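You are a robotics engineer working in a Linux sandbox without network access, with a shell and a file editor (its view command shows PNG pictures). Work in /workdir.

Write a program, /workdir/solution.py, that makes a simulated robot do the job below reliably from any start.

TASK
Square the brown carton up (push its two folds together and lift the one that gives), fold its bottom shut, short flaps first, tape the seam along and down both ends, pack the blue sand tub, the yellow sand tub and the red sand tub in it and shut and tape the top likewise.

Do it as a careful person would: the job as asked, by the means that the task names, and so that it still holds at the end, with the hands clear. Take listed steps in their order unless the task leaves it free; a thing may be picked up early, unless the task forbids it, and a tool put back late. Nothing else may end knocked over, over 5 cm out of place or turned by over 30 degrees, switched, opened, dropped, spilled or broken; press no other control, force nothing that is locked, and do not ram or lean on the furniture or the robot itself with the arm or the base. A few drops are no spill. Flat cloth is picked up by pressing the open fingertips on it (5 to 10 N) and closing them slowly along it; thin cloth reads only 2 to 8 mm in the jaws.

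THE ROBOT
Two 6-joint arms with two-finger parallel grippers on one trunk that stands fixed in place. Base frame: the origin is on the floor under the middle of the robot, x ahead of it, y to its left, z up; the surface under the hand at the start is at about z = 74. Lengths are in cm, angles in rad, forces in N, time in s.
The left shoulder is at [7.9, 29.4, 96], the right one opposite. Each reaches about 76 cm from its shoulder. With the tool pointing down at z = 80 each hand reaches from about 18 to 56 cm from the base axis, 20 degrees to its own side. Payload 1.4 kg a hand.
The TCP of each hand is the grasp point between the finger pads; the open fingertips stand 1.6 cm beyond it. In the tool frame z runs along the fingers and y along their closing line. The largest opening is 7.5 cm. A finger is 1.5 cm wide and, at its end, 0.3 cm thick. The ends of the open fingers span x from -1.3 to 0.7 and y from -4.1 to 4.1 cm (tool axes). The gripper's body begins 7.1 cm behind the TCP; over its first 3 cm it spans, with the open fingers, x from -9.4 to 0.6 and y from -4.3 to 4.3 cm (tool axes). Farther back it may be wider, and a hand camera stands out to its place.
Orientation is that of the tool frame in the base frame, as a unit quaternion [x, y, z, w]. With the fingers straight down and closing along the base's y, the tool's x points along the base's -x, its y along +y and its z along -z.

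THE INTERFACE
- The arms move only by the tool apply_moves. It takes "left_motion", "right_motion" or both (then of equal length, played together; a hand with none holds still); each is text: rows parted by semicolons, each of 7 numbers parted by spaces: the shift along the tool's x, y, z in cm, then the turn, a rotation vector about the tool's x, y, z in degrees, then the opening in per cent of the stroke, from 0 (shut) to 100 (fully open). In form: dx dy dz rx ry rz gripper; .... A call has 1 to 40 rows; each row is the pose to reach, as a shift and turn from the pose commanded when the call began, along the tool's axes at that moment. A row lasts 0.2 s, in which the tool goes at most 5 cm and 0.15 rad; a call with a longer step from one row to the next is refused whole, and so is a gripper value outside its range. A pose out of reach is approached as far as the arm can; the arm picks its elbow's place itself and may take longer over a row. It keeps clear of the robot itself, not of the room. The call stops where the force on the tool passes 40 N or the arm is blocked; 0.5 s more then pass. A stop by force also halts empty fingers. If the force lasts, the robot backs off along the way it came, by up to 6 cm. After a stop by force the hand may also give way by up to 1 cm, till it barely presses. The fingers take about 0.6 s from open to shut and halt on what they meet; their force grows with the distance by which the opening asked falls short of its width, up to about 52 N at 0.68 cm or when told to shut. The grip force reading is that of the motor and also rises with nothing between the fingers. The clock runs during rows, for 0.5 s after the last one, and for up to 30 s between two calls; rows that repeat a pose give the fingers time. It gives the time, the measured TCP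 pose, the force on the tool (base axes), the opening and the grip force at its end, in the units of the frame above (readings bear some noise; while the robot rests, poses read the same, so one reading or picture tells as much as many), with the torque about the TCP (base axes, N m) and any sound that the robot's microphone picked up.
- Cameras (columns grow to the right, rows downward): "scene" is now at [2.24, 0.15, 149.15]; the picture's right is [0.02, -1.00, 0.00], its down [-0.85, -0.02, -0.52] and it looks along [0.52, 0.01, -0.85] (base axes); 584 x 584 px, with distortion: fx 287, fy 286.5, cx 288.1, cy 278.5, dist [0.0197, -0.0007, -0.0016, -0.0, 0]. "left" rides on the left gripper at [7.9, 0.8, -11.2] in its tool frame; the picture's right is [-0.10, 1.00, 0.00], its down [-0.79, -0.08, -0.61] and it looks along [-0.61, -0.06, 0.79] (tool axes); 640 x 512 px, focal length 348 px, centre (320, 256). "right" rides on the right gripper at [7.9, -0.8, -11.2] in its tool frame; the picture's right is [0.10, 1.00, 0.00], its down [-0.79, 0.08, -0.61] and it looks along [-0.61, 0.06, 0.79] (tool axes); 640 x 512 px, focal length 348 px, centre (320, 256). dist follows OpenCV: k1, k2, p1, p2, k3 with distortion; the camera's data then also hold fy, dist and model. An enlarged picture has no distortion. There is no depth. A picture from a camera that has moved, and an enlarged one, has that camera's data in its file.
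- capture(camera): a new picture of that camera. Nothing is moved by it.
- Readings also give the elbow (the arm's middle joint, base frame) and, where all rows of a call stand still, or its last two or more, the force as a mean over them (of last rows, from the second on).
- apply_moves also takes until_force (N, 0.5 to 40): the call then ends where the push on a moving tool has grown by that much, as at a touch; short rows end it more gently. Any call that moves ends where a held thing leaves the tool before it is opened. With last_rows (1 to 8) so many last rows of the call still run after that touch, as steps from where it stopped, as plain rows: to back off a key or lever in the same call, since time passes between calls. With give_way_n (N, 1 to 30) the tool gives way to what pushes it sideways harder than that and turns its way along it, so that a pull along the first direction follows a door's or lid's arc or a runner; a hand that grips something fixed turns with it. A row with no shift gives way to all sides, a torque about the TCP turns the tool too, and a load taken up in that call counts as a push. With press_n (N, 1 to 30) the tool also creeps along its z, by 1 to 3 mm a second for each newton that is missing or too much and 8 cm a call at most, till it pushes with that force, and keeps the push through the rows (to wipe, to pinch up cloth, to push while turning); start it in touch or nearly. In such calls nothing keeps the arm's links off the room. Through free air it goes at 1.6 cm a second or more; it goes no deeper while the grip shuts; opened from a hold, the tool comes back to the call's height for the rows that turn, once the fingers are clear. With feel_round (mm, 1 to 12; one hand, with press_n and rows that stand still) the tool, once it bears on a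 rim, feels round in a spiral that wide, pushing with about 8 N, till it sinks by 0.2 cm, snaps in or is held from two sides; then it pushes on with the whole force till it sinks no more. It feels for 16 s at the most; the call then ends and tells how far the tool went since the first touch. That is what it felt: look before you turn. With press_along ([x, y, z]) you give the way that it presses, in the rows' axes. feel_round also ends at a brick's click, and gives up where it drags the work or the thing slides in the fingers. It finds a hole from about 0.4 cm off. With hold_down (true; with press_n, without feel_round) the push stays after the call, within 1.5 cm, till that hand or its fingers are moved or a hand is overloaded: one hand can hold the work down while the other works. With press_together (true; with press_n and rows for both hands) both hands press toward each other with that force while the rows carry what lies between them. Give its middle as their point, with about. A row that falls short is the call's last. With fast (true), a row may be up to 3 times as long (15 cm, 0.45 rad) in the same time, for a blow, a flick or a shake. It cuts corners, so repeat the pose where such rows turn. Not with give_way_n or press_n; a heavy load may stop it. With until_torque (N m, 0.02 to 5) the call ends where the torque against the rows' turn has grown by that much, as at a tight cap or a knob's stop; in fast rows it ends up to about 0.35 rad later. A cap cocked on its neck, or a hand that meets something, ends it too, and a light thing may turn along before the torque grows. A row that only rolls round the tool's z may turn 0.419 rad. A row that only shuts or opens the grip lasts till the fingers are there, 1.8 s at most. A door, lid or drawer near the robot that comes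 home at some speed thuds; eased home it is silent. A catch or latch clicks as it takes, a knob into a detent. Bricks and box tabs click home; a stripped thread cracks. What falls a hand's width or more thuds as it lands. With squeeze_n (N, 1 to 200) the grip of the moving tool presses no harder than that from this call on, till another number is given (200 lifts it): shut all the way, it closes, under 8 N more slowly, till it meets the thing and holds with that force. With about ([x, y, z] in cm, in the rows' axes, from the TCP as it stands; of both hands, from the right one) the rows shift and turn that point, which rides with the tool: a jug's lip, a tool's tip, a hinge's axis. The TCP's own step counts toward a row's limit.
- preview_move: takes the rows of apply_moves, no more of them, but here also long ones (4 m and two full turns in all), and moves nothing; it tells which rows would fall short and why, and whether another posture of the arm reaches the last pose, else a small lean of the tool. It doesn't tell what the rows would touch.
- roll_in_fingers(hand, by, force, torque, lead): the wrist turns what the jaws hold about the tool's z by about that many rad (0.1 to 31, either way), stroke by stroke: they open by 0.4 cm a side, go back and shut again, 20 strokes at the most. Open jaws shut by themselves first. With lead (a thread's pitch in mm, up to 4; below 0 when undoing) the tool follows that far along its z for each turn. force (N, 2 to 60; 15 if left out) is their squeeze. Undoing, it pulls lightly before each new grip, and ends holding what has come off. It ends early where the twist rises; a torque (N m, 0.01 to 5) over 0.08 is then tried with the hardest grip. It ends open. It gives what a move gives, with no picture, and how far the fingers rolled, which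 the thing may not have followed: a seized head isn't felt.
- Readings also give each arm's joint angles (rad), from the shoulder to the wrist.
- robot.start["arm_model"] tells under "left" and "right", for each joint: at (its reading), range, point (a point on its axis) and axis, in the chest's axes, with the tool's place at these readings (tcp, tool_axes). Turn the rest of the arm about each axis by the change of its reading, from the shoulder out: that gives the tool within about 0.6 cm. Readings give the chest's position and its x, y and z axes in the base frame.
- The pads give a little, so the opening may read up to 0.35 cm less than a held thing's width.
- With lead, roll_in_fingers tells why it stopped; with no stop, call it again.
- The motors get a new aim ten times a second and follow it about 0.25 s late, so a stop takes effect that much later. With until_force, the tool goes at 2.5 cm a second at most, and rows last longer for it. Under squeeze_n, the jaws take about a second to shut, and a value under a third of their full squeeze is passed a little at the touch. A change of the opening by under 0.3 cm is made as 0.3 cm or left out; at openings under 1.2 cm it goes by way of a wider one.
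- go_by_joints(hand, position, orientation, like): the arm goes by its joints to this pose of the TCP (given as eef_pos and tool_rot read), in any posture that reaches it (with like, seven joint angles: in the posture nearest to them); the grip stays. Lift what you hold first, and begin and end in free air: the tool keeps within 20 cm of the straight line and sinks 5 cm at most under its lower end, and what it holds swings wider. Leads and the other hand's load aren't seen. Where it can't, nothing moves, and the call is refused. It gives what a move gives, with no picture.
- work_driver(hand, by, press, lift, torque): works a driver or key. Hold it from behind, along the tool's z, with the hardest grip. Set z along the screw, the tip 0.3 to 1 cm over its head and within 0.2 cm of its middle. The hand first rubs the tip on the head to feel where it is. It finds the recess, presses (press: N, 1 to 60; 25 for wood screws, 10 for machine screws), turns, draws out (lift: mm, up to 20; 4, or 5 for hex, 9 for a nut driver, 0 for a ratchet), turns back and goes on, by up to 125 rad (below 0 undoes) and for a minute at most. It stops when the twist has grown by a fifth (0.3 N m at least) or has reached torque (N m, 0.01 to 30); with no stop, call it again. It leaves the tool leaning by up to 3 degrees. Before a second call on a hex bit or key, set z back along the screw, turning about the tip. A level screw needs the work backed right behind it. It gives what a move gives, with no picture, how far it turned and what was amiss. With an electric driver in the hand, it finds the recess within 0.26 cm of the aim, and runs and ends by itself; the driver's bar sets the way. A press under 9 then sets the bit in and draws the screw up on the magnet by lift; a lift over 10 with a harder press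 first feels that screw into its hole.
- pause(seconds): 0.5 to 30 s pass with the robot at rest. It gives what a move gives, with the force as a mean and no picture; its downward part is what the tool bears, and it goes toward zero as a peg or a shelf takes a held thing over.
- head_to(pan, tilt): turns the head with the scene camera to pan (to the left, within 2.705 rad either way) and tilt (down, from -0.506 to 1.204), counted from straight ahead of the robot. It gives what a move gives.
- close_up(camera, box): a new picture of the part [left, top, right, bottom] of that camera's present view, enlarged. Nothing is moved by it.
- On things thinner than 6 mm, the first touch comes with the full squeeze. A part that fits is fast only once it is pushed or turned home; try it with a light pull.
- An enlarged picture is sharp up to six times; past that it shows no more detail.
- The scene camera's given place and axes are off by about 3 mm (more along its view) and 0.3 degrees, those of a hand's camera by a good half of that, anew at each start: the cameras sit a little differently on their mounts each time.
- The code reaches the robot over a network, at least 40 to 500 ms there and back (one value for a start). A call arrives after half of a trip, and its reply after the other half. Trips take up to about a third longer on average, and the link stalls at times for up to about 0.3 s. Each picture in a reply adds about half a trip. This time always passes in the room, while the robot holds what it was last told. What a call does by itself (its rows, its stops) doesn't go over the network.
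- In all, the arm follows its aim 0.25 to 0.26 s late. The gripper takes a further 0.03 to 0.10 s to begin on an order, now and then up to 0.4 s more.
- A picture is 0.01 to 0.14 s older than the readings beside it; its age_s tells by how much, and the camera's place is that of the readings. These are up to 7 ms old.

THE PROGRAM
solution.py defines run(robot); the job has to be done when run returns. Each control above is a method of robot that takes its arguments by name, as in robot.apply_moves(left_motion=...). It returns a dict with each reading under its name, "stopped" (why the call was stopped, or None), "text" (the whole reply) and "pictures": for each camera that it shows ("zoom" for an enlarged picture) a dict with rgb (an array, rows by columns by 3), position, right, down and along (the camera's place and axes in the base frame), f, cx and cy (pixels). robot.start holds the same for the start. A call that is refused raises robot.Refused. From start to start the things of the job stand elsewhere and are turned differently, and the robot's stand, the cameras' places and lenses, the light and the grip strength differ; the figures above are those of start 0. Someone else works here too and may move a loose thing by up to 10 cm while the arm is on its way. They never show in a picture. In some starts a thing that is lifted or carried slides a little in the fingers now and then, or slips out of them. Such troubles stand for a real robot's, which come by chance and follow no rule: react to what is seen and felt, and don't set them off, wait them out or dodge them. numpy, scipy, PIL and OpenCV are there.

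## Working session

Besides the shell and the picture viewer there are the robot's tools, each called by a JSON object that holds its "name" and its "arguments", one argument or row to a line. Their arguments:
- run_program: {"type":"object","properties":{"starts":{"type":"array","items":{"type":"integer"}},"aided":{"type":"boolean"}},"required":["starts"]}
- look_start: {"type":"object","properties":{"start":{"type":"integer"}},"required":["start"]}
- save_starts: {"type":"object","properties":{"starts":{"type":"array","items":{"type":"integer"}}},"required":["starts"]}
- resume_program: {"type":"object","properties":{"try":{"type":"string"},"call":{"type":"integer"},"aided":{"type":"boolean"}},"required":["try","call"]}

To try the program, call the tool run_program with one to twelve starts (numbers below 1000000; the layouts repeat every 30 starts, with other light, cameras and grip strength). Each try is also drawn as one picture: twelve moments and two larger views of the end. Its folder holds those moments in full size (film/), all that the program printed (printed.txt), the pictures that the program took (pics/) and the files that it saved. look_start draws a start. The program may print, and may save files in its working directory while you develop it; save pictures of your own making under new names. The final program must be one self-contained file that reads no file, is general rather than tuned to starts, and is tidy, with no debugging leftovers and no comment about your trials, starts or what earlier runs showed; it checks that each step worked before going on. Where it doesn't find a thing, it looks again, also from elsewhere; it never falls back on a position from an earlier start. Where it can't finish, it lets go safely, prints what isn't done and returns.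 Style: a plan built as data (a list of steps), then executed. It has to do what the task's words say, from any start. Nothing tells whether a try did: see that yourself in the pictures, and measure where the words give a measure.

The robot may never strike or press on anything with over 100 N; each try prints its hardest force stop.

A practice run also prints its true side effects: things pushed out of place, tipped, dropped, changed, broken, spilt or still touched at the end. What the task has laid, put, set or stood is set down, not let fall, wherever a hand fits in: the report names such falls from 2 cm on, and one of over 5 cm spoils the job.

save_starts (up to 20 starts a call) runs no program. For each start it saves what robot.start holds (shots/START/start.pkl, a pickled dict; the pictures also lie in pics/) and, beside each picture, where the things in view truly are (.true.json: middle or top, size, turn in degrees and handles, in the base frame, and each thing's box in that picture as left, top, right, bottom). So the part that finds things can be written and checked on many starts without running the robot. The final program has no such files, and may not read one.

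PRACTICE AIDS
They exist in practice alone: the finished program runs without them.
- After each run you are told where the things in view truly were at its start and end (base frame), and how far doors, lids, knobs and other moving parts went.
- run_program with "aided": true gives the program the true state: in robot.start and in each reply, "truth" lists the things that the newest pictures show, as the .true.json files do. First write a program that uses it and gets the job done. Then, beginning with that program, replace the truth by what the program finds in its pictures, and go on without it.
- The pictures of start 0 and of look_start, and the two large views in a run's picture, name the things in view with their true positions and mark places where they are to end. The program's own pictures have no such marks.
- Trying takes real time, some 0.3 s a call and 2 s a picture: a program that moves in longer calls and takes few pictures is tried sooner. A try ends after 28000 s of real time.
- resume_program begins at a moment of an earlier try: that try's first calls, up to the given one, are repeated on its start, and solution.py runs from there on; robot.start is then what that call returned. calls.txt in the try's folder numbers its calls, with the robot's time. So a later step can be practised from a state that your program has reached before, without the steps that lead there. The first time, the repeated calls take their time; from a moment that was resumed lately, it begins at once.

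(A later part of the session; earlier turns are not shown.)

View /workdir/tmp/m.png

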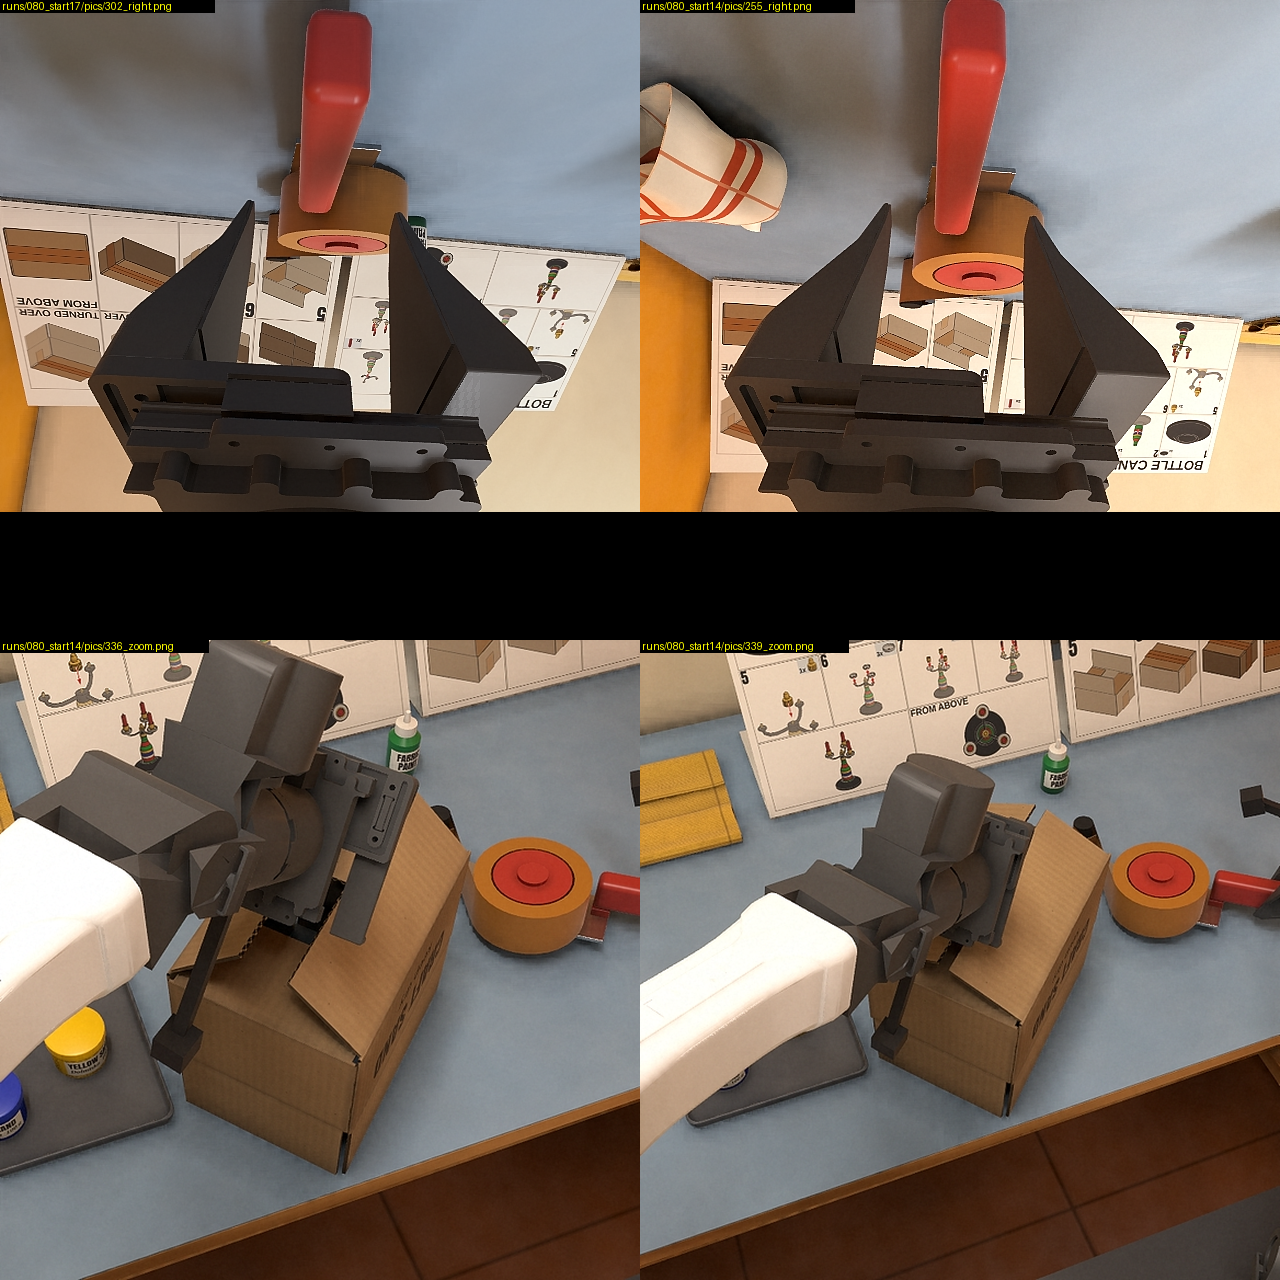

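```bash
cd /workdir && wc -l src/*.py && ls dev
```

```text
   520 src/a_base.py
    49 src/b_things.py
   189 src/c_see.py
    82 src/c_true.py
   306 src/c_work.py
   395 src/d_carton.py
   107 src/dev.py
   169 src/e_pack.py
   263 src/e_tape.py
   115 src/f_plan.py
    61 src/t_truth.py
     3 src/z_dev.py
  2259 total
align.py
base.py
cat.sh
corners.awk
corners.sh
dry.py
fake.py
geo.py
last.sh
layouts.pkl
lg.sh
lib.py
mc.sh
mk.sh
mont.py
off.py
pic.py
sol.py
sub.py
z.sh
```

```bash
cd /workdir && cat src/a_base.py
```

```text
"""Erect a flat carton, tape its bottom, pack three sand tubs, and tape its top.

Lengths are in cm, forces in N, and angles in degrees except for joint angles.
"""
import math
import re
from collections import namedtuple
from functools import partial
from itertools import product, takewhile

import cv2
import numpy as np
from scipy import ndimage
from scipy.optimize import least_squares, minimize
from scipy.spatial.transform import Rotation

X, Y, Z = np.eye(3)
HANDS = ('left', 'right')
TABLE = 74.0
STROKE = 7.5


class Trouble(Exception):
    """A step could not be done, or did not have its effect."""


# ---------------------------------------------------------------- geometry

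def vec(*values):
    return np.array(values, float)


def norm(v):
    return float(np.linalg.norm(v))


def unit(v):
    return np.asarray(v, float) / norm(v)


def cos(deg):
    return math.cos(math.radians(deg))


def sin(deg):
    return math.sin(math.radians(deg))


def toward(deg):
    return vec(cos(deg), sin(deg), 0)


def heading(v):
    return math.degrees(math.atan2(v[1], v[0]))


def wrap(deg, period=360):
    return (deg + period / 2) % period - period / 2


def level(p, z):
    return vec(p[0], p[1], z)


def turn(axis, deg):
    return Rotation.from_rotvec(unit(axis) * math.radians(deg)).as_matrix()


def rotvec(R):
    return Rotation.from_matrix(R).as_rotvec()


def blend(R0, R1, t):
    return R0 @ Rotation.from_rotvec(t * rotvec(R0.T @ R1)).as_matrix()


def frame(z, y):
    """Tool axes with the fingers along z, closing as nearly as can be along y."""
    z = unit(z)
    y = unit(y - z * np.dot(y, z))
    return np.column_stack([np.cross(y, z), y, z])


def lean(azimuth, tilt=0.0, roll=0.0):
    """Tool axes with the fingers tilted from straight down toward an azimuth."""
    return turn(Z, azimuth) @ turn(Y, -tilt) @ np.diag([-1.0, 1.0, -1.0]) @ turn(Z, roll)


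class Block(namedtuple('Block', 'centre yaw half')):
    """An upright box that the arms keep clear of when they travel."""

    def gap(self, balls):
        d = np.abs((balls[:, :3] - self.centre) @ turn(Z, self.yaw)) - self.half
        return np.linalg.norm(np.maximum(d, 0), axis=1) + np.minimum(d.max(1), 0) - balls[:, 3]


def ball_gap(a, b):
    return (np.linalg.norm(a[:, None, :3] - b[None, :, :3], axis=2) - a[:, None, 3] - b[None, :, 3]).min()


# ---------------------------------------------------------------- arms

TCP = vec(0, 0, 0)
TIP = vec(-0.3, 0, 1.6)
WRIST = vec(-4.4, 0, -16.6)
STRAIGHT_ELBOW = 0.3
YIELD = 0.15
LEAD, FIRM_LEAD = 6.5, 10.0
JOINT_STIFFNESS = vec(80, 80, 80, 10, 10, 10)
FINGER_BALLS = np.array([[-0.3, 0, 0.5, 1.1], [-1.2, 0, -2, 1.6], [-2.8, 0, -5, 2.4]])
HAND_BALLS = np.array([[x, y, -8.8, 2.6] for x in (-7.2, -4.4, -1.6) for y in (-2.6, 2.6)]
                      + [[-4.4, 0, -12.5, 3.4], [*WRIST, 3.6], [2, 0, -12.5, 1.2], [5, 0, -12.5, 1.2], [8.2, 0, -12, 1.9]])

UPPER_ARM = 7
BODY = Block(vec(0, 0, 75), 0, vec(11, 36, 22)), Block(vec(0, 0, 125), 0, vec(9, 9, 30))

Way = namedtuple('Way', 'p R grip force', defaults=(None, None, None, None))
Way.__doc__ = 'Where the working point goes, the tool axes, the opening (%) and the push; None keeps what it was.'
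NO_PUSH = vec(0, 0, 0)


class Arm:
    """One arm: its kinematics, the error of its readings, and what it has been told."""

    def __init__(self, name, model, chest):
        self.name = name
        self.used = [i for i, axis in enumerate(model['axis']) if norm(axis) > 0.5]
        self.q0 = np.array(model['at'])[self.used]
        self.low, self.high = np.array(model['range'])[self.used].T
        self.low[2] = STRAIGHT_ELBOW
        self.points = np.array(model['point'])[self.used] + chest
        self.axes = np.array([unit(model['axis'][i]) for i in self.used])
        self.skews = [np.cross(np.eye(3), axis) for axis in self.axes]
        self.p0 = np.array(model['tcp']) + chest
        self.R0 = Rotation.from_matrix(np.array(model['tool_axes']).T).as_matrix()
        self.dq, self.dp = np.zeros(6), np.zeros(3)
        self.point = TIP
        self.release()
        self.q = self.width = self.command = self.aim = self.grip = self.camera = None
        self.force = self.last_push = NO_PUSH
        self.adrift = False

    def take(self, weight, weight_at, balls, put_back):
        """Note what the hand now holds, and how that can be set down safely."""
        self.weight, self.weight_at, self.held, self.put_back = weight, weight_at, balls, put_back

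    def release(self):
        self.take(0.0, TCP, np.zeros((0, 4)), None)

    def chain(self, q):
        """The tool's pose, and each joint's point and axis, as the robot reckons them."""
        R, shift, points, axes = np.eye(3), np.zeros(3), [], []
        for K, axis, p, d in zip(self.skews, self.axes, self.points, q - self.q0):
            points.append(R @ p + shift)
            axes.append(R @ axis)
            step = np.eye(3) + math.sin(d) * K + (1 - math.cos(d)) * K @ K
            shift = shift + R @ (p - step @ p)
            R = R @ step
        return R @ self.p0 + shift, R @ self.R0, np.array(points), np.array(axes)

    def fk(self, q):
        p, R = self.chain(q + self.dq)[:2]
        return p + self.dp, R

    def ik(self, p, R, q, true=True):
        """Joint angles for a TCP pose, and their margin to the limits (below 0: out of reach)."""
        dq, dp = (self.dq, self.dp) if true else (0, 0)
        for _ in range(40):
            p1, R1, points, axes = self.chain(q + dq)
            error = np.r_[(p - dp - p1) / 20, rotvec(R @ R1.T)]
            if np.abs(error).max() < 1e-4:
                break
            J = np.vstack([np.cross(axes, p1 - points).T / 20, axes.T])
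            step = np.linalg.solve(J.T @ J + 1e-4 * np.eye(6), J.T @ error)
            q = np.clip(q + step * min(1, 0.4 / np.abs(step).max()), self.low, self.high)
        miss = np.abs(error).max()
        return q, (min((q - self.low).min(), (self.high - q).min()) if miss < 3e-3 else -miss)

    def solve(self, p, R):
        wrist = p + R @ WRIST - self.points[0]
        swing = self.axes[0][2] * math.atan2(wrist[1], wrist[0])
        seeds = [self.q] + [vec(swing, *rest, 1.57, roll) for roll in (0, -1.5, 1.5)
                            for rest in ((0.5, 1.6, 0.5), (0.3, 2.2, -0.8))]
        best = None
        for seed in seeds:
            best = max(filter(None, (best, self.ik(p, R, seed))), key=lambda found: found[1])
            if best[1] > 0:
                break
        return best

    def closest(self, p, R, q):
        """Joint angles for a TCP pose. Near the joints' limits the working point keeps its place, and the tool turns a little."""
        q, margin = self.ik(p, R, q)
        low, high = self.low + (0.03, 0.03, 0.12, 0.03, 0.03, 0.03), self.high - 0.03
        if margin > 0 and (low < q).all() and (q < high).all():
            return q

        def misses(q):
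            p1, R1 = self.fk(q)
            return np.r_[p1 - p + (R1 - R) @ self.point, 5 * rotvec(R1 @ R.T)]

        fit = least_squares(misses, np.clip(q, low + 1e-6, high - 1e-6), bounds=(low, high))
        dev_closest(self, p, fit)  #DEV
        if norm(fit.fun) > 1.25:
            raise Trouble('the %s hand cannot reach its place' % self.name)
        return fit.x

    def ease(self, ways):
        """How well all these ways are within reach: the least margin to a joint's limit, as far as that matters."""
        return min(0.2, *(self.solve(way.p - way.R @ self.point, way.R)[1] for way in ways))

    def sag(self, q, force):
        """How far the soft joints yield while the tool carries its load and pushes with this force."""
        p, R, points, axes = self.chain(q + self.dq)
        torque = np.cross(p + R @ self.point - points, -force) + np.cross(p + R @ self.weight_at - points, -self.weight * Z)
        return (torque * axes).sum(1) / 100 / JOINT_STIFFNESS

    def balls(self, q, grip=None):
        """Spheres (x, y, z, radius) that cover the arm and what it holds."""
        p, R, points, axes = self.chain(q + self.dq)
        spread = vec(0, (self.grip if grip is None else grip) / 200 * STROKE, 0, 0)
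        tool = np.vstack([FINGER_BALLS + spread, FINGER_BALLS - spread, HAND_BALLS, self.held])
        wrist, along = p + R @ WRIST, unit(points[3] - points[2])
        across = np.cross(axes[2], along)
        knee = points[2] + 6 * along + 5.5 * across * np.sign(across[2])
        parts = [np.c_[p + tool[:, :3] @ R.T, tool[:, 3]],
                 [[*(wrist + 6.3 * unit(points[4] - wrist)), 3.7], [*points[2], 6], [*(wrist + points[3]) / 2, 3.8]],
                 np.c_[np.linspace(knee, points[3], 7), np.full(7, 3.9)],
                 np.c_[np.linspace(points[1], points[2], UPPER_ARM), np.full(UPPER_ARM, 3.9)]]
        return np.vstack(parts) + np.r_[self.dp, 0]

    def reckon_aim(self):
        """Work out from the command where the hand has been sent."""
        q = self.ik(*self.command, self.q, true=False)[0]
        self.aim = self.fk(q + self.sag(q, self.force))

    def settle(self):
        """At the start and after a stop, the arm is commanded to where it stood, which is about where it stands."""
        self.command, self.force, self.adrift = self.chain(self.q)[:2], NO_PUSH, True
        self.reckon_aim()

    def at(self):
        """Where the working point is."""
        p, R = self.fk(self.q)
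        return p + R @ self.point

    def goal(self):
        """Where the working point has been sent."""
        return self.aim[0] + self.aim[1] @ self.point


# ---------------------------------------------------------------- pictures

class View:
    """A picture with its camera."""

    def __init__(self, picture):
        self.rgb = np.asarray(picture['rgb'])
        self.p = np.array(picture['position'], float)
        self.R = np.array([picture['right'], picture['down'], picture['along']], float)
        self.K = np.array([[picture['f'], 0, picture['cx']], [0, picture.get('fy', picture['f']), picture['cy']], [0, 0, 1]], float)
        self.dist = np.array(picture.get('dist', np.zeros(5)), float)

    def pixel(self, points):
        c = (np.asarray(points, float) - self.p) @ self.R.T
        depth = np.maximum(c[..., 2], 0.5)
        x, y = c[..., 0] / depth, c[..., 1] / depth
        if self.dist.any():
            k1, k2, p1, p2, k3 = self.dist
            r2 = x * x + y * y
            gain = 1 + r2 * (k1 + r2 * (k2 + r2 * k3))
            x, y = x * gain + 2 * p1 * x * y + p2 * (r2 + 2 * x * x), y * gain + p1 * (r2 + 2 * y * y) + 2 * p2 * x * y
        return np.stack([self.K[0, 0] * x + self.K[0, 2], self.K[1, 1] * y + self.K[1, 2]], -1)

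    def ray(self, pixels):
        pixels = np.asarray(pixels, float)
        flat = cv2.undistortPoints(pixels.reshape(-1, 1, 2), self.K, self.dist).reshape(-1, 2)
        return (np.c_[flat, np.ones(len(flat))] @ self.R).reshape(pixels.shape[:-1] + (3,))

    def on_level(self, pixels, z):
        d = self.ray(pixels)
        return self.p + d * ((z - self.p[2]) / d[..., 2])[..., None]

    def sample(self, image, points):
        """An image's values where a grid of points is seen."""
        pixels = self.pixel(points).astype(np.float32)
        return cv2.remap(image, pixels[..., 0], pixels[..., 1], cv2.INTER_LINEAR)

    def scale(self, point):
        """Pixels per cm at a point."""
        return self.K[0, 0] / np.maximum((np.asarray(point) - self.p) @ self.R[2], 1)


# ---------------------------------------------------------------- the robot

class Rig:
    """Moves the arms in true coordinates, with pushes, and takes pictures."""

    def __init__(self, robot):
        self.robot = robot
        start = robot.start
        start = dev_start(start)  #DEV
        chest = np.array(start['chest position'], float)
        self.arms = {hand: Arm(hand, start['arm_model'][hand], chest) for hand in HANDS}
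        self.left, self.right = self.arms.values()
        self.blocks = {}
        self.scene = self.head = None
        self.sounds = ''
        self.read(start)
        for arm in self.arms.values():
            arm.grip = min(100.0, arm.width / STROKE * 100)
            arm.settle()
            view, (p, R) = View(start['pictures'][arm.name]), arm.command
            arm.camera = (view.p - p) @ R, view.R @ R

    def read(self, reply):
        dev_read(self, reply)  #DEV
        self.sounds += ''.join(line for line in reply.get('text', '').split('\n') if line.startswith('heard:'))
        for hand, arm in self.arms.items():
            if hand + '_eef_pos' in reply:
                pose = np.array(reply[hand + '_eef_pos'], float), Rotation.from_quat(reply[hand + '_tool_rot']).as_matrix()
                arm.q = arm.ik(*pose, np.array(reply[hand + '_joint angles'])[arm.used], true=False)[0]
                arm.width = reply[hand + '_width']
        return reply

    def heard(self):
        sounds, self.sounds = self.sounds, ''
        return sounds

    def move(self, left=None, right=None, step=3.0, swing=0.11, hold=0, lead=LEAD):
        """Take one or both hands through waypoints, by so many cm and rad a row at most.

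        A command that stays far ahead of its hand counts as a blocked arm, so a push may lead the hand by so many cm only.
        """
        ways = {self.arms[hand]: [w] if isinstance(w, Way) else w for hand, w in zip(HANDS, (left, right)) if w is not None}
        last = {arm: Way(arm.goal(), arm.aim[1], arm.grip, arm.force) for arm in ways}
        rows = {arm: [] for arm in ways}
        for k in range(max(map(len, ways.values()))):
            ahead = {arm: Way(*(old if new is None else new for old, new in zip(last[arm], w[min(k, len(w) - 1)])))
                     for arm, w in ways.items()}
            count = max(self.row_count(arm, last[arm], ahead[arm], step, swing) for arm in ways)
            for arm in ways:
                a, b = last[arm], ahead[arm]
                rows[arm] += [Way(a.p + (b.p - a.p) * t, blend(a.R, b.R, t), b.grip, a.force + (b.force - a.force) * t)
                              for t in np.arange(1, count + 1) / count]
            last = ahead
        self.play(self.divided({arm: self.commands(arm, r + r[-1:] * hold, lead) for arm, r in rows.items()}))

    def follow(self, only=1, **ways):
        """Take hands through waypoints, making up at each for how far the soft arms fell short (only along some axes)."""
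        extras = {hand: np.zeros(3) for hand in ways}
        DEV['quiet'] = 1  #DEV
        for row in zip(*ways.values()):
            self.move(step=1, **{hand: way._replace(p=way.p + extras[hand]) for hand, way in zip(ways, row)})
            dev_follow(self, ways, row, extras)  #DEV
            for hand, way in zip(ways, row):
                extra = extras[hand] + 0.8 * only * (way.p - self.arms[hand].at())
                extras[hand] = extra / max(1, norm(extra) / 3)
        DEV['quiet'] = 0  #DEV

    def feel(self, arm, place):
        """From just above a surface, lower a hand by a slowly growing push, and return the height at which it bears."""
        for _ in range(5):
            self.move(**{arm.name: [Way(place, force=-push * Z) for push in np.linspace(0, 7, 11)]}, step=0.6)
            sunk, place = (place - arm.at())[2], level(place, arm.at()[2])
            if sunk < 0.5:
                return place[2] + YIELD
        raise Trouble('there is nothing under the %s hand' % arm.name)

    @staticmethod
    def row_count(arm, a, b, step, swing):
        push = norm(b.force - a.force)
        shift = max(norm(b.p - a.p) / step, norm(b.p - a.p - (b.R - a.R) @ arm.point) / 3.5)
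        return max(1, math.ceil(max(shift + push / 2, norm(rotvec(a.R.T @ b.R)) / swing + push / 4) - 1e-6))

    @staticmethod
    def commands(arm, rows, lead):
        """Each row with the pose that has to be commanded for it."""
        q, out = arm.q, []
        for row in rows:
            q = arm.closest(row.p - row.R @ arm.point, row.R, q)
            dev_row(arm, q, min((q - arm.low).min(), (arm.high - q).min()))  #DEV
            sag = arm.sag(q, row.force)
            sag /= max(1, norm(arm.chain(q - sag)[0] - arm.chain(q)[0]) / lead)
            out.append((row, arm.chain(np.clip(q - sag, arm.low + 0.01, arm.high - 0.01))[:2]))
        return out

    @staticmethod
    def divided(plans):
        """Split any row whose command is too far from the one before it."""
        out = {arm: [(None, arm.command)] for arm in plans}
        for rows in zip(*plans.values()):
            jumps = [(arm, row, *out[arm][-1][1], *command) for arm, (row, command) in zip(plans, rows)]
            count = 1 + int(max(max(norm(p - p0) / 4.9, norm(rotvec(R0.T @ R)) / 0.147) for _, _, p0, R0, p, R in jumps))
            for arm, row, p0, R0, p, R in jumps:
                out[arm] += [(row, (p0 + (p - p0) * t, blend(R0, R, t))) for t in np.arange(1, count + 1) / count]
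        return {arm: plan[1:] for arm, plan in out.items()}

    def play(self, plans, restarts=2):
        """Send the rows. Pushing hands are at times reported blocked though they are on their way; then they go on."""
        part = {arm: plan[:40] for arm, plan in plans.items()}
        motion = {}
        for arm, plan in part.items():
            p0, R0 = arm.command
            motion[arm.name + '_motion'] = ';'.join(
                ' '.join('%.3f' % v for v in (*(R0.T @ (p - p0)), *np.degrees(rotvec(R0.T @ R)), row.grip))
                for row, (p, R) in plan)
        try:
            reply = self.read(self.robot.apply_moves(**motion))
        except self.robot.Refused as refusal:
            raise Trouble('a move was refused: %s' % refusal) from None
        blocked = re.search(r'row (\d+).*blocked', reply['stopped'] or '')
        done = int(blocked[1]) if blocked else 40
        for arm, plan in part.items():
            row, arm.command = plan[:done][-1]
            arm.aim, arm.grip, arm.force = (row.p - row.R @ arm.point, row.R), row.grip, row.force
            arm.last_push = row.force
        dev_moved(self, part, reply)  #DEV
        if reply['stopped'] or 'out of reach' in reply['text']:
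            astray = max(norm(arm.at() - arm.goal()) - 0.12 * norm(arm.force) for arm in part)
            for arm in part:
                arm.settle()
            if not (blocked and restarts and astray < 1.8):
                raise Trouble('a move was stopped: %s' % (reply['stopped'] or 'out of reach'))
            self.play(self.divided({arm: plan[done - 1:] for arm, plan in plans.items()}), restarts - 1)
        elif any(plan[40:] for plan in plans.values()):
            self.play({arm: plan[40:] for arm, plan in plans.items()}, restarts)

    def clearance(self, arm, q, other, grip=None):
        balls = arm.balls(q, grip)
        return min(ball_gap(balls, other) - 1, *(block.gap(balls).min() for block in self.blocks.values()),
                   *(block.gap(balls[:-UPPER_ARM]).min() for block in BODY))

    def route(self, arm, end, grip):
        """Joint waypoints from where the arm is to the end, clear of the blocks and of the robot itself."""
        start = arm.closest(*arm.aim, arm.q)
        other = next(a.balls(a.q) for a in self.arms.values() if a is not arm)
        ends = [(arm.fk(q)[0], self.clearance(arm, q, other, grip)) for q in (start, end)]

        def steps(a, b):
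            return list(np.linspace(a, b, 2 + int(np.abs((b - a) * (3, 3, 2.5, 1.5, 1.2, 1)).max() / 0.16))[1:])

        def is_clear(q):
            p = arm.fk(q)[0]
            need = min([3.5] + [gap - 0.4 + 0.3 * max(0, norm(p - at) - 2) for at, gap in ends])
            return self.clearance(arm, q, other, grip) > need

        def grow(paths, target):
            path = min(paths, key=lambda path: norm(path[-1] - target))
            whole = steps(path[-1], target)
            free = list(takewhile(is_clear, whole))
            paths.append(path + free)
            return len(free) == len(whole)

        chance = np.random.default_rng(0)
        trees = [[start]], [[end]]
        for k in range(500):
            if grow(trees[k % 2], trees[1 - k % 2][-1][-1]):
                break
            bend = chance.normal(0, min(0.2 + k / 100, 0.8), 6) * (0.7, 1, 1, 1, 0.7, 0.3)
            grow(trees[k % 2], np.clip(start + chance.uniform() * (end - start) + bend, arm.low + 0.2, arm.high - 0.2))
        else:
            log('NO WAY', np.round(start, 2), np.round(end, 2), [(f1(p), round(g, 1)) for p, g in ends])  #DEV
            raise Trouble('there is no free way for the %s hand' % arm.name)
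        path = trees[0][-1] + trees[1][-1][-2::-1]
        for _ in range(40 if k else 0):
            i, j = sorted(chance.integers(len(path), size=2))
            cut = steps(path[i], path[j])
            if len(cut) < j - i and all(map(is_clear, cut)):
                path[i + 1:j + 1] = cut
        return path

    def travel(self, arm, way):
        """Take one hand through free air to a waypoint."""
        p = way.p - way.R @ arm.point
        end = arm.closest(p, way.R, arm.solve(p, way.R)[0])
        grip = arm.grip if way.grip is None else way.grip
        poses = [arm.fk(q) for q in self.route(arm, end, grip)]
        self.move(**{arm.name: [Way(p + R @ arm.point, R, grip, NO_PUSH) for p, R in poses]}, step=4.2, swing=0.135)
        if arm.adrift:
            self.renew_command(arm)

    def renew_command(self, arm):
        """Rows only shift the last command. A move by joints sets it outright, so that it is known exactly again."""
        p, R = arm.command
        try:
            reply = self.robot.go_by_joints(hand=arm.name, position=p.tolist(), orientation=Rotation.from_matrix(R).as_quat().tolist(),
                                            like=np.insert(arm.q, 2, 0).tolist())
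        except self.robot.Refused:
            log('   RENEW refused')  #DEV
            return
        arm.adrift = bool(self.read(reply)['stopped'])
        log('   RENEW', arm.name, f1(arm.at() - arm.goal()), reply['stopped'] or '')  #DEV

    def wait(self, seconds):
        self.read(self.robot.pause(seconds=seconds))

    def look(self, camera='scene'):
        view = View(self.read(self.robot.capture(camera=camera))['pictures'][camera])
        if camera == 'scene':
            self.scene = view
        else:
            arm = self.arms[camera]
            p, R = arm.fk(arm.q)
            view.p, view.R = p + R @ arm.camera[0], arm.camera[1] @ R.T
        return view

    def face(self, pan, tilt):
        if self.head != (pan, tilt):
            self.head = pan, tilt
            self.read(self.robot.head_to(pan=pan, tilt=tilt))
            self.look()

    def zoom(self, point, radius):
        """An enlarged picture of the scene within so many cm of a point."""
        height, width = self.scene.rgb.shape[:2]
        half = min(radius * self.scene.scale(point), min(height, width) / 2 - 1)
        u, v = np.clip(self.scene.pixel(point), half, (width - half, height - half))
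        reply = self.robot.close_up(camera='scene', box=[int(u - half), int(v - half), int(u + half), int(v + half)])
        return View(self.read(reply)['pictures']['zoom'])
```

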